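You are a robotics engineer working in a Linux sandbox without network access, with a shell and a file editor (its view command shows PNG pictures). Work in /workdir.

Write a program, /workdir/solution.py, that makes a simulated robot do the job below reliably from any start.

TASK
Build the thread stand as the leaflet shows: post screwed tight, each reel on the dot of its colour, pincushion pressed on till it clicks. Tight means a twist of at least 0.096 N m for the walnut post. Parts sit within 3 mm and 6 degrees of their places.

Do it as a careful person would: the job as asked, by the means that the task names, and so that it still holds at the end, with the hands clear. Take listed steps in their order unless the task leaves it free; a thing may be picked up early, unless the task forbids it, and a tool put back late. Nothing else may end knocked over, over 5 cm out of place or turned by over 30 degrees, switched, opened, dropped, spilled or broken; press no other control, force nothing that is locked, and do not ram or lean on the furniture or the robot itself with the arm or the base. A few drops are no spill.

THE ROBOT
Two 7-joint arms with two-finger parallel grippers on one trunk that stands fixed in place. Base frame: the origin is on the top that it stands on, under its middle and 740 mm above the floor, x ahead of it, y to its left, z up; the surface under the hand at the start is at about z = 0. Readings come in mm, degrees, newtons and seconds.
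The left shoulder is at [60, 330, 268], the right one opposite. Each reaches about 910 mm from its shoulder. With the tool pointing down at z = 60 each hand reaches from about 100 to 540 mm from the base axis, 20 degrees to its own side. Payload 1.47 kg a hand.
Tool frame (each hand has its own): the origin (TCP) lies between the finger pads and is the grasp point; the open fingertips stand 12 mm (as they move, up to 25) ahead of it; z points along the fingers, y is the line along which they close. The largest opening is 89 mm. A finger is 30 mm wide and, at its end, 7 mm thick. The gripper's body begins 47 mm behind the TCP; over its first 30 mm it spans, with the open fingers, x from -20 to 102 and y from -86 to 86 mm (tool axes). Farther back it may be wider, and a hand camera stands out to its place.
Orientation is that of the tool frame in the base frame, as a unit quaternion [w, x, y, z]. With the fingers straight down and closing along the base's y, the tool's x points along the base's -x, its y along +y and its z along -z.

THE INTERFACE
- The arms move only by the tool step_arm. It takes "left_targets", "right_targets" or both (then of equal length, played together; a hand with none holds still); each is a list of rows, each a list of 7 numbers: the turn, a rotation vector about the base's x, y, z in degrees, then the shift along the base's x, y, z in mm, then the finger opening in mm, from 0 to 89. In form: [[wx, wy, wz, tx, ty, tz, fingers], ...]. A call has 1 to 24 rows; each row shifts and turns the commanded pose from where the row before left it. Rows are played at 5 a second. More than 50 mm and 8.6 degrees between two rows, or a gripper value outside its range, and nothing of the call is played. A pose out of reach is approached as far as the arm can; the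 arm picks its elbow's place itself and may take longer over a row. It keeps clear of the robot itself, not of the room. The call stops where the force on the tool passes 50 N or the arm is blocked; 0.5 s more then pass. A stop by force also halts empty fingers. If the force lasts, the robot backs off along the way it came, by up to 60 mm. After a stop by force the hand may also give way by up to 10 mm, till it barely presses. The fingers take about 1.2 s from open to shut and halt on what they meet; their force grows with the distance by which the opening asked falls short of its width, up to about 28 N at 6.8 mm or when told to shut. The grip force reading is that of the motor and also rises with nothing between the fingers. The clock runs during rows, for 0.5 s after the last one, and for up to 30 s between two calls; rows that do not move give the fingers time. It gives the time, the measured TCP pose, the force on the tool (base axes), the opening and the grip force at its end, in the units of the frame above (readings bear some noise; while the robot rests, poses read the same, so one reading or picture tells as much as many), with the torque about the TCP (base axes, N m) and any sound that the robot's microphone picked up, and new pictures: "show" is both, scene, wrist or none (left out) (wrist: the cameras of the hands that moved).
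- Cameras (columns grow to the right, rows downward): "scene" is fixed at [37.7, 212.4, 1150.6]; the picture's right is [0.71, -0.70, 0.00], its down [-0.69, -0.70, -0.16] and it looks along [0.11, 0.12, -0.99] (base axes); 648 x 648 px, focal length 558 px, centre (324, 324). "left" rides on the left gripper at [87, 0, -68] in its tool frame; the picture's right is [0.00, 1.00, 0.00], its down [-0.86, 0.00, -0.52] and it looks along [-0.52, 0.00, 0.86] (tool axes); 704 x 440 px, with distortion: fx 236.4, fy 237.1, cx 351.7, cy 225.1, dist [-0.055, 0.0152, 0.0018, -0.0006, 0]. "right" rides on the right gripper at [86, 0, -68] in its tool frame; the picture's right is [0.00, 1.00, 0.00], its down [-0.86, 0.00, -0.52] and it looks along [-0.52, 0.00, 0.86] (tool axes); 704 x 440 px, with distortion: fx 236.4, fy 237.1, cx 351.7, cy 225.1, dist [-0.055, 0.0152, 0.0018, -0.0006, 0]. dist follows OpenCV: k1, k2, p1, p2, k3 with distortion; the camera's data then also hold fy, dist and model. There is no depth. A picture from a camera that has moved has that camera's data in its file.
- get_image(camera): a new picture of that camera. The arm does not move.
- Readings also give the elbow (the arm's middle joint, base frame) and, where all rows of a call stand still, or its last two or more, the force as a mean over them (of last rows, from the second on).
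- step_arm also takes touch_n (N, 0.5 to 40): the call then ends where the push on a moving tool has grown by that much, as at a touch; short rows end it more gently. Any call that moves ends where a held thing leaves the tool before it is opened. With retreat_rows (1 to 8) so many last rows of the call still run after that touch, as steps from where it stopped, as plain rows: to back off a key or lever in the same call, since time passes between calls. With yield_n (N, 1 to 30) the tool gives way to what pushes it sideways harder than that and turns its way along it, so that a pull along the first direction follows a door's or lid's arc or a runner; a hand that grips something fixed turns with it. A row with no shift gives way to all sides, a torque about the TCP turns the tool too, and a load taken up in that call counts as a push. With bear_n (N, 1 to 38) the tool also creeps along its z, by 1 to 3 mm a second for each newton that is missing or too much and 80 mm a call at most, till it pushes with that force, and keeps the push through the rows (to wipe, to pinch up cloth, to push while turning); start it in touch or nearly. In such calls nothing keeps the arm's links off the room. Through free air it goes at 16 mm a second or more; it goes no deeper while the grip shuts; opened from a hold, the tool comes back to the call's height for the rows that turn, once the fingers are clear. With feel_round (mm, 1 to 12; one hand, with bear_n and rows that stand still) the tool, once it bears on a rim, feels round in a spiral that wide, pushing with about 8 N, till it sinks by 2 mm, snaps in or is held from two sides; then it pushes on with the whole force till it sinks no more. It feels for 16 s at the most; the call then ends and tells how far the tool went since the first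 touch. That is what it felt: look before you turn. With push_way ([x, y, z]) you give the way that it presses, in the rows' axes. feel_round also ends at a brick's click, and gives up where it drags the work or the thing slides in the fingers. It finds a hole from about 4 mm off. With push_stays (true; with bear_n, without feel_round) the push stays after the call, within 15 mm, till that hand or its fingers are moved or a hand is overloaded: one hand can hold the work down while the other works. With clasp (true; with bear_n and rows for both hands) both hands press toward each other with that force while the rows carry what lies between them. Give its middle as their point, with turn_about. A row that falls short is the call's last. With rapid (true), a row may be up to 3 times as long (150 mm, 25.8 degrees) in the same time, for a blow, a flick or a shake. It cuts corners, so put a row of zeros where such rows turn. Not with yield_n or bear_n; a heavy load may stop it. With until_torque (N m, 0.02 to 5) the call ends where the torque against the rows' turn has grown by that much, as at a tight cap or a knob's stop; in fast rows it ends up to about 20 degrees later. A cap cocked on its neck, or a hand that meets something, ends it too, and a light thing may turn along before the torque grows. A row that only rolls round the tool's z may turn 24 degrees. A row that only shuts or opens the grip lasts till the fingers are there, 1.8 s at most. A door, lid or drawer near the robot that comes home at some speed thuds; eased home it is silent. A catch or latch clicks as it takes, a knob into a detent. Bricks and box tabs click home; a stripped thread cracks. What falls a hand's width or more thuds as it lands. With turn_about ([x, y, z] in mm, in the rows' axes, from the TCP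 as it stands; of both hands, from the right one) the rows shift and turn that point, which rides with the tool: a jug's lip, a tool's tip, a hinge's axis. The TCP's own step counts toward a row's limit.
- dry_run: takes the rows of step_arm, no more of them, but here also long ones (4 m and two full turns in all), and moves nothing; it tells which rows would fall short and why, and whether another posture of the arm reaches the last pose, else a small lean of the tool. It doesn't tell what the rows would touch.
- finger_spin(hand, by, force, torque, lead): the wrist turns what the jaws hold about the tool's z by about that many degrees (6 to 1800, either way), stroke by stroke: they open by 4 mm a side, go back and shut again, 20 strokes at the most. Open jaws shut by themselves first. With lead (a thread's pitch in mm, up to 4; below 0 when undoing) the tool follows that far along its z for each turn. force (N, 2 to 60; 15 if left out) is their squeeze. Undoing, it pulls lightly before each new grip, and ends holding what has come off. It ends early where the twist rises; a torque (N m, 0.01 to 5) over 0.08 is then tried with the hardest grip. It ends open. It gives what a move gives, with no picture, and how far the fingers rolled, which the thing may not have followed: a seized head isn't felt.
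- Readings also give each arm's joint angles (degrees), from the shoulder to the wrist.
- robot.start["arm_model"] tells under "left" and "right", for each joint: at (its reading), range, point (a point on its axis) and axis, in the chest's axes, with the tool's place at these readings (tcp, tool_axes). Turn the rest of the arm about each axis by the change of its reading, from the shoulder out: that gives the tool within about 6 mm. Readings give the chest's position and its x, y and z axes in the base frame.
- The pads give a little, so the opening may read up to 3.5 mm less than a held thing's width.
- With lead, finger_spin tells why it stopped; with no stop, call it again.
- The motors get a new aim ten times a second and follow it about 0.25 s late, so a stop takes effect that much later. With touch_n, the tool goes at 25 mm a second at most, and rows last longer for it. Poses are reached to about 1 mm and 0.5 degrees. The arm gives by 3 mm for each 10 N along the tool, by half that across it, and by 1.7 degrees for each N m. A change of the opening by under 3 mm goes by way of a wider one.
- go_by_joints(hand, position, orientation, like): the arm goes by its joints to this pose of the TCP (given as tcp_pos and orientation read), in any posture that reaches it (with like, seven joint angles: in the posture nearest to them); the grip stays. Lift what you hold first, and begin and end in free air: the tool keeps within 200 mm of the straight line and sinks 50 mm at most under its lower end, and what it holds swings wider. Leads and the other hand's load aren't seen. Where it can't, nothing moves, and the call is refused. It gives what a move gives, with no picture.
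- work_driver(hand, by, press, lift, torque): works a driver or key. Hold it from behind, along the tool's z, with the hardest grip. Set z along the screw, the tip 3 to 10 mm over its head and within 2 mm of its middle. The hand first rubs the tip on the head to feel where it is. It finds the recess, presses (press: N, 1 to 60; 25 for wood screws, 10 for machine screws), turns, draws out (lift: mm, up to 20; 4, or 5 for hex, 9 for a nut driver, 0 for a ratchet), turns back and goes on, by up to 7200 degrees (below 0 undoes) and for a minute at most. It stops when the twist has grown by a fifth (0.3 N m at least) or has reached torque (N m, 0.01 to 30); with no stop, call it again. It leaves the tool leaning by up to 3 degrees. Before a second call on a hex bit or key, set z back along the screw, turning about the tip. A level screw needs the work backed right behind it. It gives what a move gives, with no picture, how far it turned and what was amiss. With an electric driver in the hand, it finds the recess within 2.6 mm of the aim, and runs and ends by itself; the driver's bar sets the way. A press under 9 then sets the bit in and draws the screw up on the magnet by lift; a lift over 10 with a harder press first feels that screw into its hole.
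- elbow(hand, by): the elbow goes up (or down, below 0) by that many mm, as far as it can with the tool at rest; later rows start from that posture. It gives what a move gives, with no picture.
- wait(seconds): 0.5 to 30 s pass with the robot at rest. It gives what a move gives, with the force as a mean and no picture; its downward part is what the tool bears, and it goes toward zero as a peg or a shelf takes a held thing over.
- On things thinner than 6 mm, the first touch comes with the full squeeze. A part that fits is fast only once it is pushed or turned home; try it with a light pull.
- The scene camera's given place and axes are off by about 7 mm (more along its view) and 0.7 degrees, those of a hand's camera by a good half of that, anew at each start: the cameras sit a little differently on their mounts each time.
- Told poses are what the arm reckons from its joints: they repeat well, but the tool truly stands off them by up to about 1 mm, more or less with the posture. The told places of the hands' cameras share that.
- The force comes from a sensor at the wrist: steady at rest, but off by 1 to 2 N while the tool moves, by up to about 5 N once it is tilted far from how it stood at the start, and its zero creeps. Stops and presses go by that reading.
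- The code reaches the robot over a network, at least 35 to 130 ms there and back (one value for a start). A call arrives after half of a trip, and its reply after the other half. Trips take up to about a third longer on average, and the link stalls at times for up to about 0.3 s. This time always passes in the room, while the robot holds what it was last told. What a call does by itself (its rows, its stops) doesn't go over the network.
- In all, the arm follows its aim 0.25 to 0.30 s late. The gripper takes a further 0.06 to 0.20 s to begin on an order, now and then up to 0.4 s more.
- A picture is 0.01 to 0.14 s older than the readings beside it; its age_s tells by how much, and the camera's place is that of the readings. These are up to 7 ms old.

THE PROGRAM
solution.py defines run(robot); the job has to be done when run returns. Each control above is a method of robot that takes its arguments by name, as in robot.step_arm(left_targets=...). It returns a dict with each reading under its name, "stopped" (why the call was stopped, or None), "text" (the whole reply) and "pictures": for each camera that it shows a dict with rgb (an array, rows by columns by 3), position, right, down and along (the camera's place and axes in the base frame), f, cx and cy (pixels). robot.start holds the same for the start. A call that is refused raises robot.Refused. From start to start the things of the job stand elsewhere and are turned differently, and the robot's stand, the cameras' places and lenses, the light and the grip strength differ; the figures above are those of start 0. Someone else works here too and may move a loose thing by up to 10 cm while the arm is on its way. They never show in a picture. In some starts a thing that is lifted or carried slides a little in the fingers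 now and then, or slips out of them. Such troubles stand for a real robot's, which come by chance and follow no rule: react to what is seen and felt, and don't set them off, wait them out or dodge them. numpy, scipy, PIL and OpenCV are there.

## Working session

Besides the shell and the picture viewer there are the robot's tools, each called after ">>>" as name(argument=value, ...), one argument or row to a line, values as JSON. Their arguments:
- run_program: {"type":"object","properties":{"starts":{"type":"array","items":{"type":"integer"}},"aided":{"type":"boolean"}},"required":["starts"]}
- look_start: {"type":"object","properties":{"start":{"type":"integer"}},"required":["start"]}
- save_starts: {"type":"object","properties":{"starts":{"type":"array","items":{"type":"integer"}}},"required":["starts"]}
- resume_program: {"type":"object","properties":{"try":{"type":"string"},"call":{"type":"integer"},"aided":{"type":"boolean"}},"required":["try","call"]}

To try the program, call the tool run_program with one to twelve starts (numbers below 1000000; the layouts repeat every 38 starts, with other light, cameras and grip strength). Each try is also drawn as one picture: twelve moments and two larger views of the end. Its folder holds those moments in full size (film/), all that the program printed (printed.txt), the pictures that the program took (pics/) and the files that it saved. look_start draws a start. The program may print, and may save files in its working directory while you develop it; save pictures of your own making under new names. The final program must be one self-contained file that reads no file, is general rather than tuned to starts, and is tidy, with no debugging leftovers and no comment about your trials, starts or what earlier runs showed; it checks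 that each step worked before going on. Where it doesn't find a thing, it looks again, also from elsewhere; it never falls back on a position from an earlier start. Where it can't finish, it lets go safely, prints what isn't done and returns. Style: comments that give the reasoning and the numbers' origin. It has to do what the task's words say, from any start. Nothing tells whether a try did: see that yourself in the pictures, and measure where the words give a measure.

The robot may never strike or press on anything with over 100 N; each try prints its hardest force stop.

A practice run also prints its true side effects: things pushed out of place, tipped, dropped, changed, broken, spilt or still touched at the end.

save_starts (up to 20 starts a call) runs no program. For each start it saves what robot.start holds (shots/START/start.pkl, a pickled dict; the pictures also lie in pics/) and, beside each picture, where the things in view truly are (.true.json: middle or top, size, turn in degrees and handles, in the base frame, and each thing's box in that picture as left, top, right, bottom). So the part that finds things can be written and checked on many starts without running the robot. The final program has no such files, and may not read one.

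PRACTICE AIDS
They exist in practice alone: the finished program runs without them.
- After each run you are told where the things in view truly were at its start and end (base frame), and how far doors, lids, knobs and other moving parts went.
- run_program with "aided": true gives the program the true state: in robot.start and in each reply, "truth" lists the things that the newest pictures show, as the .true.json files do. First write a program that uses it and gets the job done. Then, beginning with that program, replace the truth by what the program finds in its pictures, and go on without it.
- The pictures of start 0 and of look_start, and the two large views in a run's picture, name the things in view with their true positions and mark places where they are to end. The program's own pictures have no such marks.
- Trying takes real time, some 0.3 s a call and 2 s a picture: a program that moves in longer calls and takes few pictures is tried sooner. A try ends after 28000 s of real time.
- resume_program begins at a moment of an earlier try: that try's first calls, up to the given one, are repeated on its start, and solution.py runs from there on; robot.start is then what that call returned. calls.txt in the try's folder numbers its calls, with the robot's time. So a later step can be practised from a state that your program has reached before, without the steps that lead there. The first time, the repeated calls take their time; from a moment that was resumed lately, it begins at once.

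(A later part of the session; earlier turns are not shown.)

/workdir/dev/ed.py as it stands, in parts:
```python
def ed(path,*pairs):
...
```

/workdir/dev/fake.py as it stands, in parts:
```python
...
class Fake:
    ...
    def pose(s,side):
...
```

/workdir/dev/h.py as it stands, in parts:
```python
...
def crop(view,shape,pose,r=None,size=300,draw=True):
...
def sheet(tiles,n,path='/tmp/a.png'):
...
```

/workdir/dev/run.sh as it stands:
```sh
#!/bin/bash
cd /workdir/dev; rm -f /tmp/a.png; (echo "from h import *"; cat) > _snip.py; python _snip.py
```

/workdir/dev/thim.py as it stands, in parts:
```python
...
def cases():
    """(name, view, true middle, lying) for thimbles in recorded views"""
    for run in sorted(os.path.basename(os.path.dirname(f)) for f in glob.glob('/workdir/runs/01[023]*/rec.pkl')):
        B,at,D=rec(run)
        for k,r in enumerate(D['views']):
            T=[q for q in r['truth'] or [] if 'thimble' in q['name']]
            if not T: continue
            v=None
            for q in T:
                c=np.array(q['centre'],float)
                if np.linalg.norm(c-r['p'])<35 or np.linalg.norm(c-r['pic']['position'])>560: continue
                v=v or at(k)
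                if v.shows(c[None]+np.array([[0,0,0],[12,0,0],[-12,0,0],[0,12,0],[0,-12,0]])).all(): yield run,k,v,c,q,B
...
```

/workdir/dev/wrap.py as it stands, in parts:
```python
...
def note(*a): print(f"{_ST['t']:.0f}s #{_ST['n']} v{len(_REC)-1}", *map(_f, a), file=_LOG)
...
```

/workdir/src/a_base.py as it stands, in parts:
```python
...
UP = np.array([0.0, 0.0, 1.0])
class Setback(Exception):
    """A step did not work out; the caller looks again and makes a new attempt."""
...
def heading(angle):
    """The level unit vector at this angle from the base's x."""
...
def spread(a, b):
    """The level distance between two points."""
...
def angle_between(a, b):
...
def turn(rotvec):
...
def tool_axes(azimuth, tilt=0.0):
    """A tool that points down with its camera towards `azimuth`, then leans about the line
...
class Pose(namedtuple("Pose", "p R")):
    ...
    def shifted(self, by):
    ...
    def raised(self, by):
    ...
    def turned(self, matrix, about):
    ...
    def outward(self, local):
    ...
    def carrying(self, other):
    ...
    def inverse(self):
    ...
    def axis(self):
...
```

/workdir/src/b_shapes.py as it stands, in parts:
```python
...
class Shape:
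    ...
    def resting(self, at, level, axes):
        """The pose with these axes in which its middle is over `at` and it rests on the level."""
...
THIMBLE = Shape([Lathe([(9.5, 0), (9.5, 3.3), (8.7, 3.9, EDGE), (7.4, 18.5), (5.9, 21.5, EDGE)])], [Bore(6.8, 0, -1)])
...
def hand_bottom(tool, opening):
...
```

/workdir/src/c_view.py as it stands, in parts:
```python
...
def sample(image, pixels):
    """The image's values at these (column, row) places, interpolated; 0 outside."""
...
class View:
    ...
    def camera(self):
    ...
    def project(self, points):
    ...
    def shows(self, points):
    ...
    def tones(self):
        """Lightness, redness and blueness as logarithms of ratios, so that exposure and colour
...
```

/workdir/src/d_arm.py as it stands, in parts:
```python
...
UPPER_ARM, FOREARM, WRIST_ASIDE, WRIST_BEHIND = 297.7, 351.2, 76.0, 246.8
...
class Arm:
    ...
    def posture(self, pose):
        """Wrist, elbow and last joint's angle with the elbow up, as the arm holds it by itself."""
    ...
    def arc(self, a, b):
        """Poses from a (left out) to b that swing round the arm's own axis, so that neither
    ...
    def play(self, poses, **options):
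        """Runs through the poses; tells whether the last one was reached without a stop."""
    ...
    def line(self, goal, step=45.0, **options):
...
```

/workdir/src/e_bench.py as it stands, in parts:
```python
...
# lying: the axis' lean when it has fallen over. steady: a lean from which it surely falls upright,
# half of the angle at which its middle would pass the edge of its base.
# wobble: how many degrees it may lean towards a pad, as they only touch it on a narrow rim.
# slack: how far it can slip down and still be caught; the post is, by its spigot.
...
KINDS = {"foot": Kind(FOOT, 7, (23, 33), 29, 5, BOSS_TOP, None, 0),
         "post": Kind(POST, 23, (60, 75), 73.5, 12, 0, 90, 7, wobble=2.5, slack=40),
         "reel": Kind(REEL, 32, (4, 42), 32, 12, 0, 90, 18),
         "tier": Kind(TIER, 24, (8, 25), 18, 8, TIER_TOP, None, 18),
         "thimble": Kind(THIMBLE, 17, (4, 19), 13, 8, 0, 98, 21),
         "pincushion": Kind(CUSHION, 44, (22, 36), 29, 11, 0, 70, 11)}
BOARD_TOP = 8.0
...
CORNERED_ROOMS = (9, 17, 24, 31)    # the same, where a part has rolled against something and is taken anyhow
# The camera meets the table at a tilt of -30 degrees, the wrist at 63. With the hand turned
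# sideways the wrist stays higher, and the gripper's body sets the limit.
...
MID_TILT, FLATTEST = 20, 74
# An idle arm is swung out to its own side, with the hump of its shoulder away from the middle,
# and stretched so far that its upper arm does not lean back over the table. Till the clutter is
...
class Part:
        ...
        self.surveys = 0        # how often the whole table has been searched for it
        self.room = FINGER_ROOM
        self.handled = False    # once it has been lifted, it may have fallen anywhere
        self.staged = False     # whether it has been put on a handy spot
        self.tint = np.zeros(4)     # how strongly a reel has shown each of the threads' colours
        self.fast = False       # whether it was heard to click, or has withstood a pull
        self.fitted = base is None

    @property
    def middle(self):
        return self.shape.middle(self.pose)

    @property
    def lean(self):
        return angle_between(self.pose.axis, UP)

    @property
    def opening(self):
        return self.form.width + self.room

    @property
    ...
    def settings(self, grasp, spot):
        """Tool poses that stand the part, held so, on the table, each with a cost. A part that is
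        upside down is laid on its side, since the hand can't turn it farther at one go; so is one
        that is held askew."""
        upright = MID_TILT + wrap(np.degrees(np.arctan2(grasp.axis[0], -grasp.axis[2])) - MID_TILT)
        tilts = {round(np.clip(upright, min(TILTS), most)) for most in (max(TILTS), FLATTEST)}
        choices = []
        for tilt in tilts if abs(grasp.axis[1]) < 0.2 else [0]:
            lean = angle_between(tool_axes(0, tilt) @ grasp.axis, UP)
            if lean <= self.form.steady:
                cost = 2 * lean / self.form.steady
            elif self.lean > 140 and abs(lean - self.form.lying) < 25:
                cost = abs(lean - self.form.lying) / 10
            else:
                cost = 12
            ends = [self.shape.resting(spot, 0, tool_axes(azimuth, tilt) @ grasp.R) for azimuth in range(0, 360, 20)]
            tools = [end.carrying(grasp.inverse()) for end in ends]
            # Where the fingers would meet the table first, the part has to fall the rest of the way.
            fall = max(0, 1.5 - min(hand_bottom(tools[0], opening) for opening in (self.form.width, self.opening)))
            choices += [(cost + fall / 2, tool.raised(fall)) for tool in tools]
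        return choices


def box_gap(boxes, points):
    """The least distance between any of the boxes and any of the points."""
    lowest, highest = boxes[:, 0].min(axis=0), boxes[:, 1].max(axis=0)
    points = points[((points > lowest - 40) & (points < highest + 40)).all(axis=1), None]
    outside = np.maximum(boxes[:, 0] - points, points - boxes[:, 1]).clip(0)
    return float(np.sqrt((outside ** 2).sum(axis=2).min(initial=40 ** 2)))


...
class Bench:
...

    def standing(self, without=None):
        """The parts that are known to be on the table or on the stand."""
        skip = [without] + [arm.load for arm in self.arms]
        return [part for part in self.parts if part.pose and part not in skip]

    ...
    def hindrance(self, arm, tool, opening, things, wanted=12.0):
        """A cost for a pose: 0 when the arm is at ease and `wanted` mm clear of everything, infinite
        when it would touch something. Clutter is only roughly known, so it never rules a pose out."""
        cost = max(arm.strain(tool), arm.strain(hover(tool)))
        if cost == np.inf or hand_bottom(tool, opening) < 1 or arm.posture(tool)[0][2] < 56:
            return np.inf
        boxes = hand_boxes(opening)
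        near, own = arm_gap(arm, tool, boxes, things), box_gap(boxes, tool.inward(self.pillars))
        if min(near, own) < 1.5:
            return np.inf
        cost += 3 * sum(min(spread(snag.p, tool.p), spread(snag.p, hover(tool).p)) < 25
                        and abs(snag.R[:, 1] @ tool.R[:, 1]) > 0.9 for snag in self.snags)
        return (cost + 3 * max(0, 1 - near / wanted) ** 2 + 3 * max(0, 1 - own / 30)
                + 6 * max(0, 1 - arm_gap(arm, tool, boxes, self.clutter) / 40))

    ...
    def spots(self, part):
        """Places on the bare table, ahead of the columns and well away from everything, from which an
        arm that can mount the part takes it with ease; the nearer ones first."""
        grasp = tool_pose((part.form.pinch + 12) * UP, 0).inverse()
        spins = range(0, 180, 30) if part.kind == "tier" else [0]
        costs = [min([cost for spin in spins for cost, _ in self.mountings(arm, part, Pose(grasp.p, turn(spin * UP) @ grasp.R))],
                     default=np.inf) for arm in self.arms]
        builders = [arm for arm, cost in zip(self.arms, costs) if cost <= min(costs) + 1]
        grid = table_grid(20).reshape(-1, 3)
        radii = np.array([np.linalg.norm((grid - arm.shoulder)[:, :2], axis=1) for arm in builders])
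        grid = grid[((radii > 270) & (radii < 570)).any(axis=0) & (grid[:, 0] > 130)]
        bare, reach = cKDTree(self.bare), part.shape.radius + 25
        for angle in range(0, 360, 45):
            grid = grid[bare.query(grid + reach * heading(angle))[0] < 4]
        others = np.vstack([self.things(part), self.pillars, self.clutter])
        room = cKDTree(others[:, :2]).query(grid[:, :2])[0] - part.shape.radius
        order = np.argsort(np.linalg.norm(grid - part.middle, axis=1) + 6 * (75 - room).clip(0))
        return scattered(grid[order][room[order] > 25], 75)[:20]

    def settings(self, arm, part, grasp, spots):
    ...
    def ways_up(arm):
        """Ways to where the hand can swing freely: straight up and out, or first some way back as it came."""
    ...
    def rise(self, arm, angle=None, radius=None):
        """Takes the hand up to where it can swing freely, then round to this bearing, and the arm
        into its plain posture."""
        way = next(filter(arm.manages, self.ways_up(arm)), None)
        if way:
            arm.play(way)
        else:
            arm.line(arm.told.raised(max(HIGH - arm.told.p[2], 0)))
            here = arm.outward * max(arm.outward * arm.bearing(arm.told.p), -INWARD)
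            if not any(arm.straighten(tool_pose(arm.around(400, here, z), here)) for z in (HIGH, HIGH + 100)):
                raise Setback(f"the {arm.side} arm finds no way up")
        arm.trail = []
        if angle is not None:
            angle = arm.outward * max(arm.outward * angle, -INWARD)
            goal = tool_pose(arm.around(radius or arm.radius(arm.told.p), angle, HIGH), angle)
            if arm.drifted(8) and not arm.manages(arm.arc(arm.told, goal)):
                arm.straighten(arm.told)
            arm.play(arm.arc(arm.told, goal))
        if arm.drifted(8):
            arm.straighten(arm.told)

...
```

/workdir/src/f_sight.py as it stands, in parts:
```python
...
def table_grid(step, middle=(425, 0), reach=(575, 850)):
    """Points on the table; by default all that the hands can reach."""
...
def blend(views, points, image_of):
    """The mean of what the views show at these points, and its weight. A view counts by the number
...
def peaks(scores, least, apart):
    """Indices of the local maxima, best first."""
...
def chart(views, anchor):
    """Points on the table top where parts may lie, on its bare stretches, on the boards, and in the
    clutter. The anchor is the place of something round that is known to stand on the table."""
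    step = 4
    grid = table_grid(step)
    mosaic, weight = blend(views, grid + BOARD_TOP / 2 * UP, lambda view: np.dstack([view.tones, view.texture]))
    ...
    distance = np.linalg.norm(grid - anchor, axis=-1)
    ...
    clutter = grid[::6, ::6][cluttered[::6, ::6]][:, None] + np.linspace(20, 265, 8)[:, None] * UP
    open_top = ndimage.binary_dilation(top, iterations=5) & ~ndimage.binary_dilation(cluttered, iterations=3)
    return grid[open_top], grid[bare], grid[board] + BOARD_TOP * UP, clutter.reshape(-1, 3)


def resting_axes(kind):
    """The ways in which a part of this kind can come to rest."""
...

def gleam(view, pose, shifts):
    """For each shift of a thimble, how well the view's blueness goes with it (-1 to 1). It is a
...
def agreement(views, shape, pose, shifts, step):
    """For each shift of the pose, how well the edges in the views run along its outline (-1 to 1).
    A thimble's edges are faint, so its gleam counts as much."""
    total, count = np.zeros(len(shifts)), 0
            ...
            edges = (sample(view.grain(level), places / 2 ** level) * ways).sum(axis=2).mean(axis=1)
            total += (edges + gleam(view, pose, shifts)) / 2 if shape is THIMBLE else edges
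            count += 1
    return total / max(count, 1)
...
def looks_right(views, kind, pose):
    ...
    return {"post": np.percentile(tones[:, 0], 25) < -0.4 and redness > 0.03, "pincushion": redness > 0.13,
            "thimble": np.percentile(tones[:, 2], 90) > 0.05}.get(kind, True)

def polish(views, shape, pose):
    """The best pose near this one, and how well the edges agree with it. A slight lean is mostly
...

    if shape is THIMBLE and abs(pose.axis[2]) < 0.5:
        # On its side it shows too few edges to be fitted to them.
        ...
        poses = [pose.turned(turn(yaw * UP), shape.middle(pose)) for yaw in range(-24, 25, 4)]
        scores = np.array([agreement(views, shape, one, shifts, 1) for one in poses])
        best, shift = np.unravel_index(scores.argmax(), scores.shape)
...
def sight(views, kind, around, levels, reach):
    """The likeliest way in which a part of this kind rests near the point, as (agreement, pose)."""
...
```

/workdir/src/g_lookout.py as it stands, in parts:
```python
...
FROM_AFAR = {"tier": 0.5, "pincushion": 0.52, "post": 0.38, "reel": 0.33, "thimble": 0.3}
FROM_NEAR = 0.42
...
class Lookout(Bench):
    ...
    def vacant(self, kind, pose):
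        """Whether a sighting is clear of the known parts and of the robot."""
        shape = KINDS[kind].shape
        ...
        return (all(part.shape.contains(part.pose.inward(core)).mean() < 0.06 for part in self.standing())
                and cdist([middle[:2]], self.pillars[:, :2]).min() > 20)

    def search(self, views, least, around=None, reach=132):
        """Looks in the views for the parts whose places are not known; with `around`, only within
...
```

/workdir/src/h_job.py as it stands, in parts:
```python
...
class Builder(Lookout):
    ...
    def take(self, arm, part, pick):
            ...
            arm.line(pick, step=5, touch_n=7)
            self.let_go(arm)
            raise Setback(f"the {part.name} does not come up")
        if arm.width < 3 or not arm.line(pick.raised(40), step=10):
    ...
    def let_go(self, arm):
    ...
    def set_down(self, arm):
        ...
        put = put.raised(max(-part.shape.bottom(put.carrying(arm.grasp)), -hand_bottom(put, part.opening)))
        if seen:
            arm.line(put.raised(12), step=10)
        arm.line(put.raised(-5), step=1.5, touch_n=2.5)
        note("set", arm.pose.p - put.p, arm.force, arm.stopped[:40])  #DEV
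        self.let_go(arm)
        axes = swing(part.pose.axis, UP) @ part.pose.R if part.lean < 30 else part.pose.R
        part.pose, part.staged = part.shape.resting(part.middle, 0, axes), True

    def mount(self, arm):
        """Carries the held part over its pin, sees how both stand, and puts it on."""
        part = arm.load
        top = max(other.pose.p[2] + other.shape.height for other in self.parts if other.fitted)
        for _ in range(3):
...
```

```bash
cd /workdir; for s in 12 32; do echo == $s; grep "thimble" runs/014_start$s/log.txt | grep -v " dry \| reach \|neighbour" | cut -c1-130 | grep -v "grasp\|slide\|mount"; done; cd dev; ./run.sh <<'EOF'
B,at,D=rec('014_start16'); T=[]
inv=turn([180,0,0]); c=np.array([174,806,0.])
for k in range(76,135):
    v=at(k); P=THIMBLE.resting(c,0,inv)
    if not v.shows(P.outward(THIMBLE.skin)).all() or np.linalg.norm(v.camera.p-c)>560: continue
    sc,p=polish([v],THIMBLE,P); g=gleam(v,p,np.zeros((1,3)))[0]; s2,p2=sight([v],'thimble',c,[0],9)
    print(k,round(np.linalg.norm(v.camera.p-c)),'edges %.2f gleam %.2f'%(2*sc-g,g),THIMBLE.middle(p),'best %.2f'%s2,p2 and round(angle_between(p2.axis,UP)))
    a=crop(v,THIMBLE,p,size=150,draw=False); rgb=v.rgb; v.rgb=np.dstack([(v.tones[...,2]*400+60).clip(0,255).astype(np.uint8)]*3); T+=[a,crop(v,THIMBLE,p,size=150,draw=False)]
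sheet(T,8)
EOF
```

```text
== 12
150s #119 v22 found thimble  0.60 [56.4 644.4 9.4] 0.00 [0.0 0.0 0.0 0.0]
150s #119 v22 found thimble ? 0.53 [152.0 585.0 8.4] 98.00 [0.0 0.0 0.0 0.0]
570s #323 v54 plan thimble left True 16.00 0.93 r314 th91 roll-91 t-0
575s #326 v55 examine thimble 0.70 0.63 [56.3 643.8 9.4] 0.00
577s #328 v56 examine thimble 0.67 0.59 [56.8 643.8 11.4] 0.00
580s #330 v56 grip thimble 18.50 [-0.0 -0.2 -0.1]
585s #335 v56 WIDTH thimble 18.50 0.00 [312.8 456.9 74.4] stopped in row 10 (left hand): the held thing left the tool; the command
602s #352 v61 found thimble  0.71 [202.0 595.1 18.5] 0.00 [0.0 0.0 0.0 0.0]
617s #359 v61 plan thimble left True 16.00 1.08 r301 th62 roll-62 t-0
621s #362 v62 examine thimble 0.78 0.71 [201.8 594.8 18.5] 0.00
622s #364 v63 examine thimble 0.76 0.68 [201.7 594.9 18.5] 0.00
626s #366 v63 grip thimble 18.50 [0.0 -0.1 -0.1]
643s #381 v66 sits thimble 0.58 [-0.8 -1.1 0.5] [-0.0 0.0 -0.0]
666s #401 v71 found thimble  0.60 [150.4 584.8 8.4] 98.00 [0.0 0.0 0.0 0.0]
666s #403 v71 plan thimble left False 16.00 3.10 r266 th72 roll114 t-10
676s #406 v72 examine thimble 0.74 0.67 [151.2 586.4 8.4] 98.00
677s #408 v73 examine thimble 0.74 0.71 [152.0 586.4 8.4] 98.00
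681s #410 v73 grip thimble 17.90 [0.3 -0.1 -0.6]
683s #413 v73 set down thimble r440 th70 roll-50 t74 [210.9 743.1 24.7]
689s #415 v73 WIDTH thimble 17.90 0.00 [181.5 682.1 69.3] stopped in row 17 (left hand): the held thing left the tool; the command
714s #437 v78 found thimble  0.56 [206.2 713.2 8.3] 98.00 [0.0 0.0 0.0 0.0]
714s #439 v78 plan thimble left False 16.00 2.16 r396 th68 roll38 t60
726s #442 v79 examine thimble 0.60 0.54 [204.6 715.6 8.3] 98.00
728s #444 v80 examine thimble 0.60 0.56 [204.6 714.8 8.3] 98.00
732s #446 v80 grip thimble 18.90 [1.2 0.2 -0.2]
734s #449 v80 set down thimble r461 th66 roll-66 t-28 [249.8 750.0 32.0]
757s #463 v81 plan thimble left True 16.00 1.10 r453 th68 roll-8 t0
759s #466 v82 examine thimble 0.70 0.63 [229.8 752.0 10.5] 0.00
762s #468 v83 examine thimble 0.68 0.60 [230.1 752.0 10.9] 0.00
765s #470 v83 grip thimble 18.90 [0.5 -0.2 -0.0]
784s #485 v86 sits thimble 0.56 [0.0 -0.1 0.7] [-0.0 0.0 0.0]
== 32
150s #118 v22 found thimble  0.76 [255.1 355.3 11.2] 0.00 [0.0 0.0 0.0 0.0]
150s #118 v22 found thimble ? 0.59 [104.2 525.8 8.4] 98.00 [0.0 0.0 0.0 0.0]
571s #341 v54 plan thimble left True 16.00 1.88 r200 th7 roll-7 t-10
578s #344 v55 examine thimble 0.73 0.66 [253.6 354.6 10.6] 0.00
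580s #346 v56 examine thimble 0.75 0.70 [252.6 354.6 10.6] 0.00
583s #348 v56 grip thimble 18.30 [0.0 0.3 0.6]
601s #364 v59 sits thimble 0.62 [-0.5 -0.6 -0.4] [0.0 0.0 -0.0]
626s #383 v64 found thimble  0.58 [103.0 525.2 8.4] 98.00 [0.0 0.0 0.0 0.0]
638s #390 v64 plan thimble left False 16.00 3.46 r196 th83 roll-81 t60
642s #393 v65 examine thimble 0.72 0.65 [104.6 526.8 8.4] 98.00
642s #393 v65 SETBACK the thimble does not lie as it seemed
656s #401 v65 plan thimble left False 16.00 3.71 r200 th81 roll-83 t50
661s #404 v66 examine thimble 0.75 0.68 [104.6 526.8 8.4] 98.00
663s #406 v67 examine thimble 0.72 0.65 [103.8 526.0 8.4] 98.00
666s #408 v67 grip thimble 18.30 [0.2 0.3 -0.1]
668s #411 v67 set down thimble r303 th41 roll-41 t-28 [287.9 530.0 31.5]
687s #425 v68 plan thimble left True 16.00 1.43 r292 th43 roll-43 t0
690s #428 v69 examine thimble 0.69 0.62 [273.0 529.7 10.0] 0.00
692s #430 v70 examine thimble 0.69 0.64 [272.9 530.1 10.5] 0.00
695s #432 v70 grip thimble 18.00 [0.1 0.4 0.8]
713s #447 v73 sits thimble 0.60 [-0.3 -0.9 0.6] [-0.0 0.0 -0.0]
77 377 edges 0.31 gleam 0.00 [174.42 805.3   10.68] best 0.00 None
78 285 edges 0.33 gleam 0.00 [173.69 806.62  10.73] best 0.25 0
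79 351 edges 0.26 gleam 0.00 [173.66 805.82  10.8 ] best 0.17 180
80 243 edges 0.28 gleam 0.00 [172.97 806.46  10.81] best 0.26 0
81 342 edges 0.27 gleam 0.00 [172.45 804.64  10.66] best 0.27 180
86 430 edges 0.39 gleam 0.00 [172.66 805.79  10.85] best 0.00 None
87 463 edges 0.51 gleam 0.00 [172.28 807.63  10.56] best 0.39 180
88 541 edges 0.37 gleam 0.00 [170.45 806.89   9.93] best 0.55 98
104 484 edges 0.36 gleam 0.00 [173.5  805.53  10.75] best 0.00 None
105 449 edges 0.66 gleam 0.00 [170.24 808.72  10.76] best 0.28 0
106 470 edges 0.52 gleam 0.00 [171.1  807.66  10.29] best 0.48 98
122 541 edges 0.36 gleam 0.00 [174.31 805.52  10.59] best 0.41 0
123 462 edges 0.35 gleam 0.00 [171.81 806.88  10.9 ] best 0.00 None
124 430 edges 0.79 gleam 0.00 [169.91 808.92  10.29] best 0.39 179
```

View /tmp/a.png

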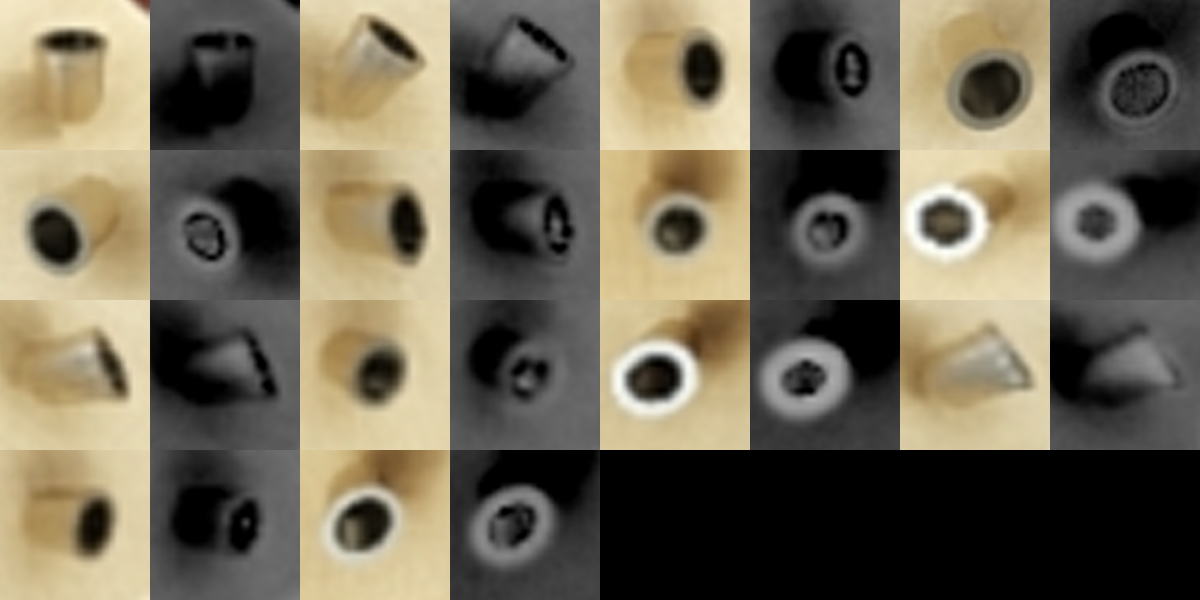

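```bash
cd /workdir/dev; ./run.sh <<'EOF'
T=[]
for run in ('014_start16','014_start25','012_start6','013_start35','013_start4','014_start11'):
    B,at,D=rec(run); n=next(k for k,v in enumerate(D['views']) if v['parts'][0][0]); V=[at(k,False) for k in range(n)]
    grid=table_grid(4); rgb,_=blend(V,grid+4*UP,lambda v:v.rgb.astype(np.float32)); im=rgb.clip(0,255).astype(np.uint8)
    mosaic,weight=blend(V,grid+4*UP,lambda v:np.dstack([v.tones,v.texture]))
    _,_,pale,edges,_=np.moveaxis(cv2.GaussianBlur(mosaic,(0,0),4),-1,0); busy=(edges+pale.clip(0)>.25)
    top=cKDTree(B.top).query(grid)[0]<2
    im=cv2.resize(im,None,fx=1.6,fy=1.6)
    for m,c in((busy,(255,0,0)),(top,(0,255,0))):
        cs,_=cv2.findContours(cv2.resize(m.astype(np.uint8),im.shape[1::-1],interpolation=0),cv2.RETR_LIST,cv2.CHAIN_APPROX_NONE); cv2.drawContours(im,cs,-1,c,1)
    T.append(im[::-1,::-1])
sheet(T,2)
EOF
```

```text
(no output)
```

View /tmp/a.png

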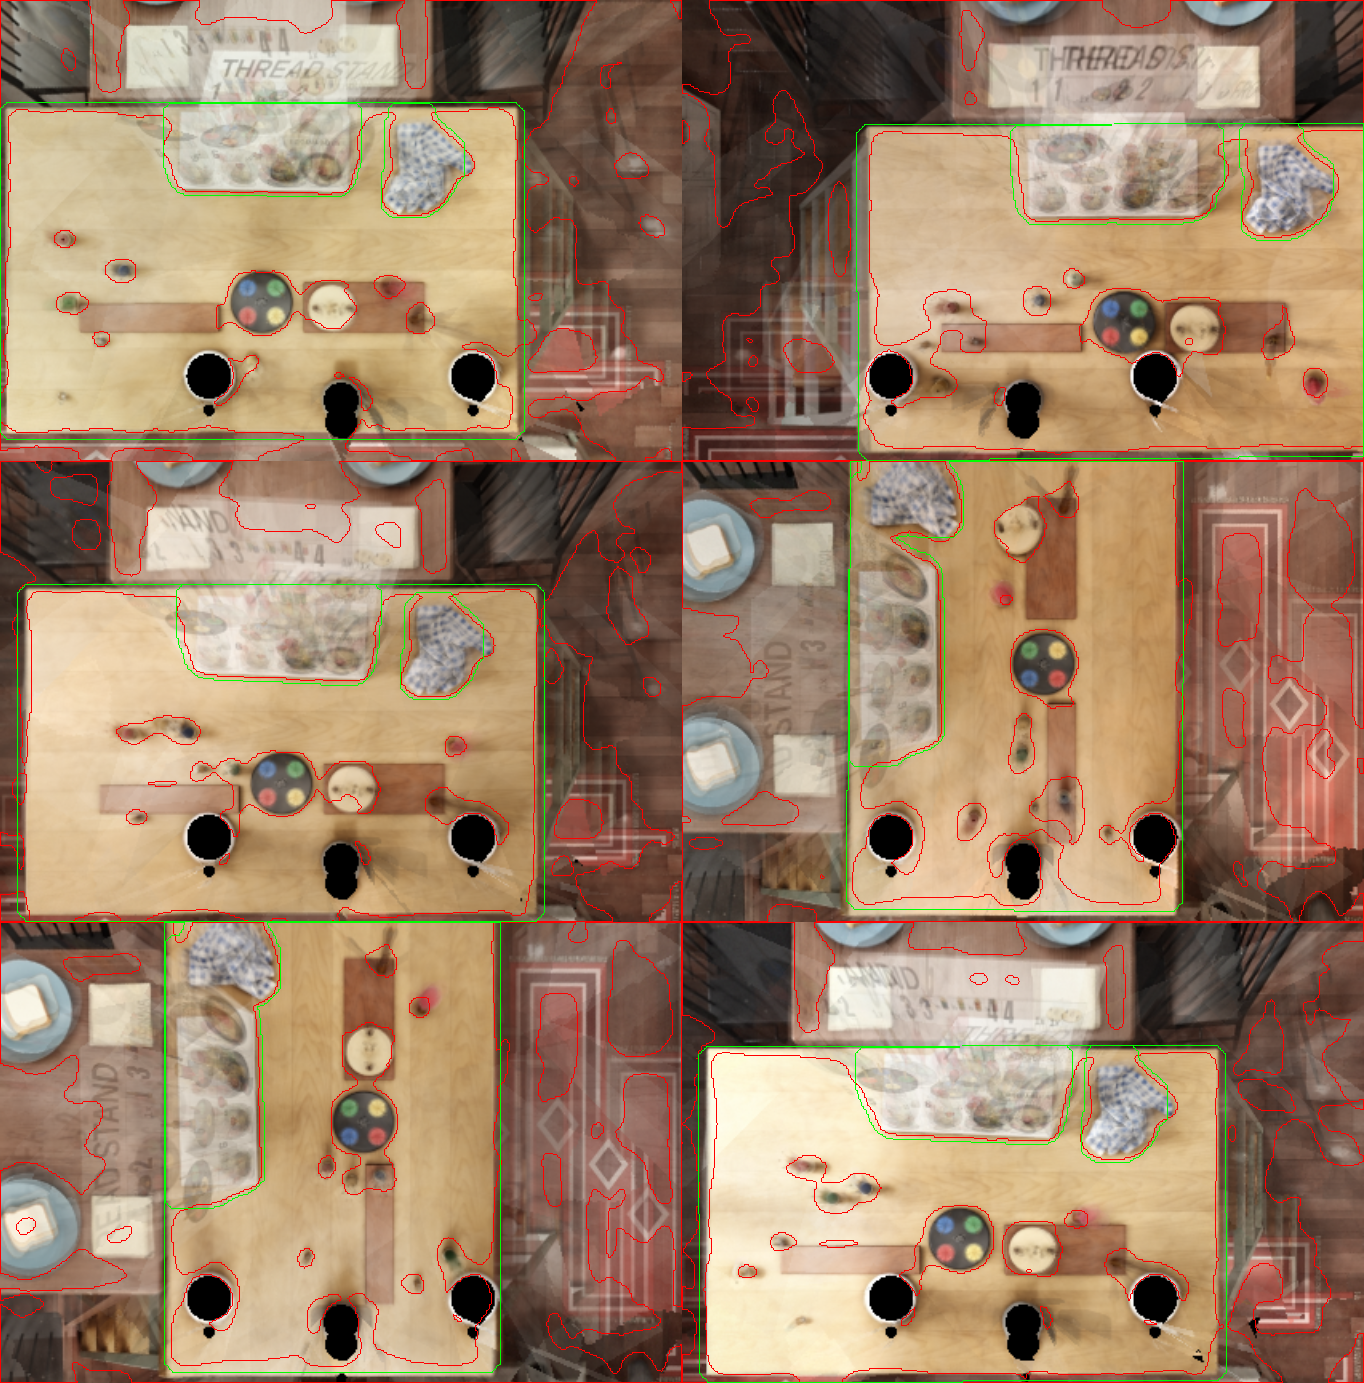

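```bash
cd /workdir; sed -n '/plan yellow/,/plan tier/p' runs/014_start25/log.txt | grep -v " reach " | cut -c1-210 | awk '!/ dry /||++n<9' | head -50; echo; sed -n '/plan tier/,/sits tier/p' runs/014_start18/log.txt | grep -v " reach \| dry " | cut -c1-150;  sed -n '/slide tier/p;/feel/p' runs/014_start32/log.txt | cut -c1-330
```

```text
502s #278 v46 plan yellow reel left False 16.00 2.32 r133 th-99 roll39 t-28
508s #281 v47 examine yellow reel 0.73 0.66 [37.6 204.3 21.3] 0.00
508s #281 v47 tint [3.4 -29.0 -3.4 29.0]
508s #281 v47 neighbour thimble 0.40
510s #283 v48 examine yellow reel 0.71 0.63 [37.4 204.0 21.5] 0.00
510s #283 v48 tint [3.5 -28.8 -3.5 28.8]
514s #285 v48 grip yellow reel 31.90 [-0.2 -2.0 -0.8]
517s #288 v48 set down yellow reel r336 th-46 roll46 t-28 [295.8 90.0 42.9]
520s #291 v49 grasp yellow reel 0.63 0.63 31.90 [1.6 1.0 0.1] [-0.0 -0.0 0.0]
523s #293 v49 set [0.1 0.5 11.8] [-0.4 -1.0 -1.4] stopped in row 3 (left hand): the force 
526s #296 v49 dry left hand would fall short: row 16 (row 16: the arm would meet the other arm; short by 12.0 mm and 3.0 degrees; no clear posture reaches the last pose from here; it does 
526s #297 v49 dry left hand would fall short: row 13 (row 13: the arm would meet the other arm; short by 11.0 mm and 1.0 degrees; no clear posture reaches the last pose from here; it does 
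526s #298 v49 dry left hand would fall short: row 14 (row 14: the arm would meet the other arm; short by 12.0 mm and 1.0 degrees; no clear posture reaches the last pose from here; it does 
526s #299 v49 dry left hand would fall short: row 14 (row 14: the arm would meet the other arm; short by 12.0 mm and 1.0 degrees; no clear posture reaches the last pose from here; it does 
526s #300 v49 dry left hand would fall short: row 16 (row 16: the arm would meet the other arm; short by 27.0 mm and 6.0 degrees; no clear posture reaches the last pose from here; it does 
526s #301 v49 dry left hand would fall short: row 13 (row 13: the arm would meet the other arm; short by 10.0 mm and 1.0 degrees; no clear posture reaches the last pose from here; it does 
526s #302 v49 dry left hand would fall short: row 14 (row 14: the arm would meet the other arm; short by 11.0 mm and 1.0 degrees; no clear posture reaches the last pose from here; it does 
526s #303 v49 dry left hand would fall short: row 16 (row 16: the arm would meet the other arm; short by 12.0 mm and 3.0 degrees; no clear posture reaches the last pose from here; it does 
526s #333 v49 plan yellow reel left True 16.00 1.51 r333 th-46 roll46 t-10
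538s #336 v50 examine yellow reel 0.70 0.63 [289.6 88.6 20.9] 0.00
538s #336 v50 tint [2.2 -24.0 -2.2 24.0]
538s #336 v50 neighbour thimble 0.42
540s #338 v51 examine yellow reel 0.70 0.63 [289.9 88.8 21.7] 0.00
540s #338 v51 tint [2.8 -23.1 -2.8 23.1]
543s #340 v51 grip yellow reel 30.90 [0.1 -0.6 -0.7]
546s #351 v51 mount yellow reel r621 th-77 roll87 t-10
553s #357 v51 WIDTH yellow reel 30.90 0.00 [213.7 32.9 329.6] stopped in row 8 (left hand): the held thing left the tool; the commanded pose is now the 
553s #357 v51 SOUND heard: thud, thud
557s #361 v52 grasp yellow reel 0.00 0.00 0.00 [-0.1 0.3 -0.2] [-0.0 -0.0 -0.0]
557s #361 v52 SETBACK the yellow reel is not seen in the hand
599s #391 v57 stand foot 0.81 [-0.8 1.3 -0.3] [-0.2 0.0 0.2]
599s #391 v57 on pin yellow reel 0.21 [5.0 4.3 -1.5]
677s #450 v70 found yellow reel ? 0.62 [452.7 147.1 16.9] 89.79 [8.6 -21.8 -8.6 21.8]
727s #476 v75 found yellow reel  0.72 [451.8 147.1 16.5] 89.97 [11.5 -20.7 -11.5 20.7]
746s #483 v75 plan yellow reel left False 16.00 0.15 r438 th-24 roll40 t-28
749s #486 v76 examine yellow reel 0.67 0.60 [451.0 146.9 16.0] 90.29
749s #486 v76 tint [7.5 -9.7 -7.5 9.7]
751s #488 v77 examine yellow reel 0.66 0.59 [451.4 146.9 16.7] 89.92
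751s #488 v77 tint [4.9 -2.8 -4.9 2.8]
755s #490 v77 grip yellow reel 31.90 [0.4 -1.1 -2.5]
758s #493 v77 set down yellow reel r416 th-26 roll26 t62 [435.0 150.0 29.0]
762s #496 v78 grasp yellow reel 0.72 0.72 31.50 [-1.2 1.9 1.6] [-0.0 -0.0 -0.6]
766s #498 v78 set [0.6 0.2 1.2] [2.6 1.7 1.7] stopped in row 10 (left hand): the force
779s #577 v78 plan yellow reel left True 16.00 1.44 None
814s #590 v78 plan yellow reel right True 16.00 4.57 r620 th51 roll-51 t-10
818s #594 v79 examine yellow reel 0.76 0.69 [452.6 149.1 21.2] 0.00
818s #594 v79 tint [2.5 -10.1 -2.5 10.1]
820s #596 v80 examine yellow reel 0.75 0.67 [452.5 149.0 21.7] 0.00
820s #596 v80 tint [2.4 -15.0 -2.4 15.0]
823s #598 v80 grip yellow reel 31.90 [0.1 0.1 0.3]

578s #330 v57 plan tier left True 16.00 0.31 r580 th-65 roll65 t-7
582s #333 v58 examine tier 0.87 0.80 [302.6 -194.7 18.6] 7.28
582s #333 v58 neighbour pincushion 0.77
584s #335 v59 examine tier 0.87 0.82 [302.3 -194.6 18.9] 7.18
588s #337 v59 grip tier 23.90 [0.1 -0.6 -0.1]
590s #339 v59 WIDTH tier 23.90 10.80 [304.7 -194.3 81.3] 
590s #340 v59 mount tier r228 th-35 roll-57 t0
591s #342 v59 WIDTH tier 10.80 0.00 [304.4 -193.5 80.5] stopped in row 1 (left hand): the held thing left the tool; the commanded pose is now the 
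591s #342 v59 SETBACK the left arm stopped on its way: stopped in row 1 (left hand): the held thing left the tool; the commanded pose is now the measu
633s #368 v64 found tier  0.88 [309.3 -192.1 18.7] 6.48 [0.0 0.0 0.0 0.0]
633s #370 v64 plan tier right True 16.00 0.31 r287 th29 roll31 t-3
645s #373 v65 examine tier 0.89 0.82 [309.6 -192.1 18.8] 6.59
645s #373 v65 neighbour pincushion 0.72
647s #375 v66 examine tier 0.86 0.80 [309.3 -192.4 19.1] 6.52
650s #377 v66 grip tier 23.70 [1.1 0.2 0.3]
652s #380 v66 mount tier r562 th71 roll-108 t-0
657s #383 v67 grasp tier 0.77 0.77 23.70 [0.2 -0.4 0.5] [0.0 -0.0 0.4]
657s #383 v67 stand foot 0.86 [-1.0 0.8 0.2] [0.0 0.1 -0.0]
659s #386 v68 grasp tier 0.77 0.77 23.70 [-0.0 0.2 -0.3] [0.0 -0.0 1.5]
659s #386 v68 stand foot 0.88 [-0.2 0.0 0.2] [0.1 0.1 -0.1]
662s #388 v68 aim [-0.1 -0.5 40.0] [-0.1 -0.1 -0.4]
667s #389 v68 slide tier [-0.2 0.3 0.3] [0.7 -0.4 0.2] 23.70 stopped in row 23 (right hand): the forc
670s #392 v69 stand foot 0.81 [0.3 0.2 0.3] [-0.0 0.0 -0.0]
670s #392 v69 sits tier 0.74 [0.4 0.1 -0.1] [-0.0 0.0 0.2]
526s #305 v48 feel [-0.1 -0.1 30.2] [-0.1 0.5 3.8] left joints allow a turn about the tool's z of: [140.0, -280.0] | the left tool went since the first touch: [-0.1, 0.0, -21.6] | stopped in row 3 (left hand): it sank and bears again, or is held from two sides; the commanded pose is now the measured one
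568s #336 v53 slide tier [0.0 -0.0 0.5] [-0.2 0.7 1.0] 24.00 stopped in row 23 (left hand): the force
743s #470 v77 feel [-1.3 0.1 -0.6] [-0.5 1.4 5.8] left joints allow a turn about the tool's z of: [290.0, -120.0] | the left tool went since the first touch: [-1.4, 0.1, -12.9] | heard: snap | stopped in row 3 (left hand): it sank and bears again, or is held from two sides; the commanded pose is now the measured one
```

```bash
cd /workdir/dev; cat > /tmp/e.py <<'EOF'
from ed import ed
ed('e_bench.py',
'''# half of the angle at which its middle would pass the edge of its base.
''','''# two thirds of the angle at which its middle would pass the edge of its base.
''',
'''12, 0, 90, 7, wobble''','''12, 0, 90, 9, wobble''',
'''32, 12, 0, 90, 18)''','''32, 12, 0, 90, 24)''',
'''0, 98, 21)''','''0, 98, 28)''',
'''0, 70, 11)''','''0, 70, 14)''',
('# The camera meets the table', '# An idle arm'),
'''# The camera meets the table at a tilt of -30 degrees, the wrist at 66.
TILTS = (0, -10, 10, -18, 18, -28, 28, 40, 50, 60)
MID_TILT = 20
''',
('        tilts = {round(np.clip', 'def box_gap'),
'''        tilt = round(np.clip(upright, min(TILTS), max(TILTS))) if abs(grasp.axis[1]) < 0.2 else 0
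        lean = angle_between(tool_axes(0, tilt) @ grasp.axis, UP)
        if lean < self.form.steady + 1:
            cost = 3 * (lean / self.form.steady) ** 2
        elif self.lean > 140 and abs(lean - self.form.lying) < 25:
            cost = abs(lean - self.form.lying) / 10
        else:
            cost = 12
        ends = [self.shape.resting(spot, 0, tool_axes(azimuth, tilt) @ grasp.R) for azimuth in range(0, 360, 20)]
        tools = [end.carrying(grasp.inverse()) for end in ends]
        # Where the fingers would meet the table first, the part has to fall the rest of the way.
        fall = max(0, 1.5 - min(hand_bottom(tools[0], opening) for opening in (self.form.width, self.opening)))
        return [(cost + fall / 2, tool.raised(fall)) for tool in tools]


''',
'''        if cost == np.inf or hand_bottom(tool, opening) < 1 or arm.posture(tool)[0][2] < 56:
''',
'''        # With the elbow adrift, the wrist may hang on any side of the hand.
        wrist_height = tool.p[2] - WRIST_BEHIND * tool.axis[2] - WRIST_ASIDE * np.hypot(*tool.axis[:2])
        if cost == np.inf or hand_bottom(tool, opening) < 1 or wrist_height < 56:
''',
'''        room = cKDTree(others[:, :2]).query(grid[:, :2])[0] - part.shape.radius
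''',
'''        room = cKDTree(others[:, :2]).query(grid[:, :2])[0] - part.shape.radius
        # A part that topples must not roll off the table.
        room = np.minimum(room, [cv2.pointPolygonTest(self.rim, at[:2], True) - 70 for at in grid])
''',
'''    def standing(self, without=None):''',
'''    @property
    def rim(self):
        return cv2.convexHull(self.top[:, :2].astype(np.float32))

    def standing(self, without=None):''',
'''        way = next(filter(arm.manages, self.ways_up(arm)), None)
        if way:
            arm.play(way)
''',
'''        def follow(way):
            if not arm.play(way) and arm.load:
                raise Setback(f"the {arm.side} arm stopped on its way up: {arm.stopped or 'it fell short'}")

        way = next(filter(arm.manages, self.ways_up(arm)), None)
        if way:
            follow(way)
''',
'''            arm.play(arm.arc(arm.told, goal))
''','''            follow(arm.arc(arm.told, goal))
''')
ed('e_bench.py',
'''        room = np.minimum(room, [cv2.pointPolygonTest(self.rim, at[:2], True) - 70 for at in grid])
''','''        rim = cv2.convexHull(self.top[:, :2].astype(np.float32))
        room = np.minimum(room, [cv2.pointPolygonTest(rim, at[:2], True) - 70 for at in grid])
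''',
'''    @property
    def rim(self):
        return cv2.convexHull(self.top[:, :2].astype(np.float32))

''','')

ed('f_sight.py',
'''    open_top = ndimage.binary_dilation(top, iterations=5) & ~ndimage.binary_dilation(cluttered, iterations=3)
''',
'''    fringed = ndimage.binary_dilation(cluttered, iterations=10, mask=busy)
    open_top = ndimage.binary_dilation(top, iterations=5) & ~ndimage.binary_dilation(fringed, iterations=2)
''',
'''def gleam(view, pose, shifts):''',
'''def hollow(view, pose, shifts):
    """For each shift of an upturned thimble, how well its mouth shows, dark within a light rim (-1 to 1)."""
    points = pose.outward([radius * heading(a) for radius in (2.5, 5, 8.5, 12) for a in range(0, 360, 30)])
    pixels = view.project(points) + (view.project(pose.p + shifts) - view.project(pose.p))[:, None]
    mouth, rim = np.split(sample(view.tones, pixels)[..., 0], 2, axis=1)
    contrast = np.percentile(rim, 25, axis=1) - np.percentile(mouth, 75, axis=1)
    return contrast / (np.abs(contrast) + 0.15)


def gleam(view, pose, shifts):''',
'''    A thimble's edges are faint, so its gleam counts as much."""''',
'''    A thimble's edges are faint, so its gleam or its mouth counts as much."""''',
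'''            total += (edges + gleam(view, pose, shifts)) / 2 if shape is THIMBLE else edges
''',
'''            sign = hollow if pose.axis[2] < -0.8 else gleam
            total += (edges + sign(view, pose, shifts)) / 2 if shape is THIMBLE else edges
''',
'''"thimble": np.percentile(tones[:, 2], 90) > 0.05}''',
'''"thimble": np.percentile(tones[:, 2], 90) > 0.05 or pose.axis[2] < -0.8}''',
('    if shape is THIMBLE and abs(pose.axis[2]) < 0.5:', '        scores = np.array([agreement(views, shape, one'),
'''    if shape is THIMBLE and pose.axis[2] < 0.5:
        # Once fallen, it shows too few edges to be fitted to them.
        shifts = table_grid(0.8, (0, 0), 4).reshape(-1, 3)
        poses = [pose.turned(turn(yaw * UP), shape.middle(pose)) for yaw in range(-24, 25, 4)]
''')

ed('g_lookout.py',
'''        """Whether a sighting is clear of the known parts and of the robot."""''',
'''        """Whether a sighting is on the open table, clear of the known parts and of the robot."""''',
'''                and cdist([middle[:2]], self.pillars[:, :2]).min() > 20)''',
'''                and cdist([middle[:2]], self.pillars[:, :2]).min() > 20 and cdist([middle[:2]], self.top[:, :2]).min() < 4)''')

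ed('h_job.py',
('        if seen:\n            arm.line(put.raised(12)', '        self.let_go(arm)\n        axes = swing'),
'''        if seen:
            arm.line(put.raised(12), step=10)
        # So light a touch may be feigned as the arm sets off, so one that comes too early is tried again.
        for _ in range(3):
            arm.line(put.raised(-5), step=1.5, touch_n=2.5)
            note("set", arm.pose.p - put.p, arm.force, arm.stopped[:60])  #DEV
            if arm.pose.p[2] < put.p[2] + 4 or arm.width < 3:
                break
        if "blocked" in arm.stopped:
            self.snags.append(put)
            raise Setback(f"the arm is blocked before the {part.name} stands")
''')
EOF
PYTHONPATH=. python /tmp/e.py; ./run.sh <<'EOF'
B,at,D=rec('014_start16'); T=[]
inv=turn([180,0,0]); c=np.array([174,806,0.])
for k in range(76,135):
    v=at(k); P=THIMBLE.resting(c,0,inv)
    if not v.shows(P.outward(THIMBLE.skin)).all() or np.linalg.norm(v.camera.p-c)>560: continue
    sc,p=polish([v],THIMBLE,P); g=hollow(v,p,np.zeros((1,3)))[0]; s2,p2=sight([v],'thimble',c,[0],9)
    print(k,round(np.linalg.norm(v.camera.p-c)),'edges %.2f hollow %.2f'%(2*sc-g,g),THIMBLE.middle(p),'best %.2f'%s2,p2 and round(angle_between(p2.axis,UP)))
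for ks,around in ((range(77,82),np.array([232,755,0.])),(range(82,95),None),(range(100,113),None),(range(118,131),None)):
    V=[at(k) for k in ks]; at(77); B.search(V,FROM_AFAR if around is None else dict.fromkeys(FROM_AFAR,FROM_NEAR),around,220); print(B.dbg[:5])
EOF
python thim4.py
```

```text
77 377 edges 0.25 hollow 0.67 [171.6  807.6   10.75] best 0.45 180
78 285 edges 0.28 hollow 0.39 [174.   807.6   10.75] best 0.32 180
79 351 edges 0.40 hollow 0.89 [170.8  807.6   10.75] best 0.64 180
80 243 edges 0.61 hollow 0.87 [170.   808.4   10.75] best 0.74 180
81 342 edges 0.58 hollow 0.88 [170.   807.6   10.75] best 0.73 180
86 430 edges 0.45 hollow 0.84 [170.   807.6   10.75] best 0.63 180
87 463 edges 0.74 hollow 0.78 [170.   810.    10.75] best 0.81 180
88 541 edges 0.56 hollow 0.84 [170.   810.    10.75] best 0.69 180
104 484 edges 0.25 hollow 0.48 [171.6  807.6   10.75] best 0.37 180
105 449 edges 0.66 hollow 0.83 [170.   809.2   10.75] best 0.75 180
106 470 edges 0.68 hollow 0.86 [170.8  810.    10.75] best 0.77 180
122 541 edges 0.31 hollow 0.20 [176.4  806.    10.75] best 0.41 0
123 462 edges 0.40 hollow 0.84 [170.8  808.4   10.75] best 0.62 180
124 430 edges 0.79 hollow 0.82 [170.   809.2   10.75] best 0.81 180
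found thimble ? 0.58 [170.6 807.8 10.8] 180.00 [0.0 0.0 0.0 0.0]
[(np.float64(0.58), array([171., 808.,  11.]), 180)]
found thimble ? 0.70 [168.4 809.6 10.8] 180.00 [0.0 0.0 0.0 0.0]
[(np.float64(0.7), array([168., 810.,  11.]), 180)]
found thimble ? 0.60 [170.8 809.0 10.8] 180.00 [0.0 0.0 0.0 0.0]
[(np.float64(0.6), array([171., 809.,  11.]), 180), (np.float64(0.37), array([ 573., -315.,    8.]), 98)]
found thimble ? 0.42 [172.4 809.0 10.8] 180.00 [0.0 0.0 0.0 0.0]
[(np.float64(0.42), array([172., 809.,  11.]), 180), (np.float64(0.37), array([ 573., -312.,    8.]), 98)]
kind,near lying False 27 score [0.35 0.41 0.54] err [3.19 7.86 9.64] right 1.0 inverted 0.0
kind,near lying True 4 score [0.56 0.57 0.61] err [ 3.64 17.85 23.83] right 0.75 inverted 0.25
kind,near up False 152 score [0.   0.49 0.57] err [ 1.92 13.38 99.  ] right 0.74 inverted 0.01
kind,near up True 51 score [0.48 0.54 0.68] err [1.39 4.48 4.86] right 0.96 inverted 0.02
false 336 [0.   0.46 0.58 0.68] 127.2676591873169
```

```bash
cd /workdir/dev; sed -i 's/01\[023\]\*/01[0234]*/' thim.py; cat > thim10.py <<'EOF'
from thim import *
random.seed(3); T=[]; N=0
inv=turn([180,0,0]); sh=table_grid(3,(0,0),27).reshape(-1,3)
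for run,k,v,c,q,B in cases():
    lying=c[2]<10 or 15<c[2]<18; d=np.linalg.norm(c-v.camera.p)
    if c[2]>60 or (not(lying and d<330) and random.random()<.9) or (run=='014_start16' and c[1]>800): continue
    v.covering=[(p.shape,p.pose) for p in B.standing() if p.kind!='thimble']
    grid=table_grid(6); t=blend([v],grid+15*UP,lambda v:v.texture)[0][...,1]*(cKDTree(B.top).query(grid)[0]<4)*(np.linalg.norm(grid-v.camera.p,axis=-1)<600)
    S=[grid[i] for i in peaks(t,.3,4)]
    for s in [c]+random.sample(S,min(4,len(S))):
        P=THIMBLE.resting(s,0,inv); a=agreement([v],THIMBLE,P,sh,3); N+=1
        sc,p=polish([v],THIMBLE,P.shifted(sh[a.argmax()]))
        own=spread(p.p,c)<30
        if sc>.42 and (own or B.vacant('thimble',p)) and not(run=='014_start16' and p.p[1]>790):
            h=hollow(v,p,np.zeros((1,3)))[0]; other=max(polish([v],THIMBLE,THIMBLE.resting(c,0 if c[2]<14 else 8,A))[0] for A in resting_axes('thimble')[:-1:2]) if own else 0
            T.append((sc,h,2*sc-h,other,crop(v,THIMBLE,p,size=120,draw=False)))
T.sort(key=lambda t:-t[0]); print(N,len(T)); print(np.array([t[:4] for t in T[:30]]).T); sheet([t[4] for t in T[:30]],10)
EOF
python thim10.py
```

```text
850 170
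[[0.66 0.65 0.64 0.64 0.62 0.61 0.61 0.61 0.61 0.6  0.6  0.59 0.59 0.58 0.58 0.58 0.58 0.58 0.58 0.57 0.57 0.57 0.57 0.57 0.56 0.56 0.56 0.56 0.56 0.55]
 [0.79 0.74 0.79 0.79 0.71 0.87 0.76 0.86 0.82 0.84 0.89 0.78 0.78 0.88 0.74 0.81 0.75 0.74 0.77 0.87 0.79 0.71 0.88 0.88 0.89 0.88 0.72 0.72 0.7  0.8 ]
 [0.52 0.55 0.49 0.49 0.52 0.36 0.46 0.36 0.4  0.36 0.31 0.39 0.39 0.29 0.42 0.35 0.41 0.41 0.38 0.27 0.35 0.42 0.25 0.25 0.24 0.24 0.4  0.4  0.41 0.29]
 [0.   0.58 0.62 0.62 0.53 0.72 0.67 0.72 0.   0.   0.73 0.66 0.66 0.62 0.   0.7  0.54 0.54 0.54 0.   0.   0.   0.42 0.42 0.62 0.   0.   0.54 0.54 0.67]]
```

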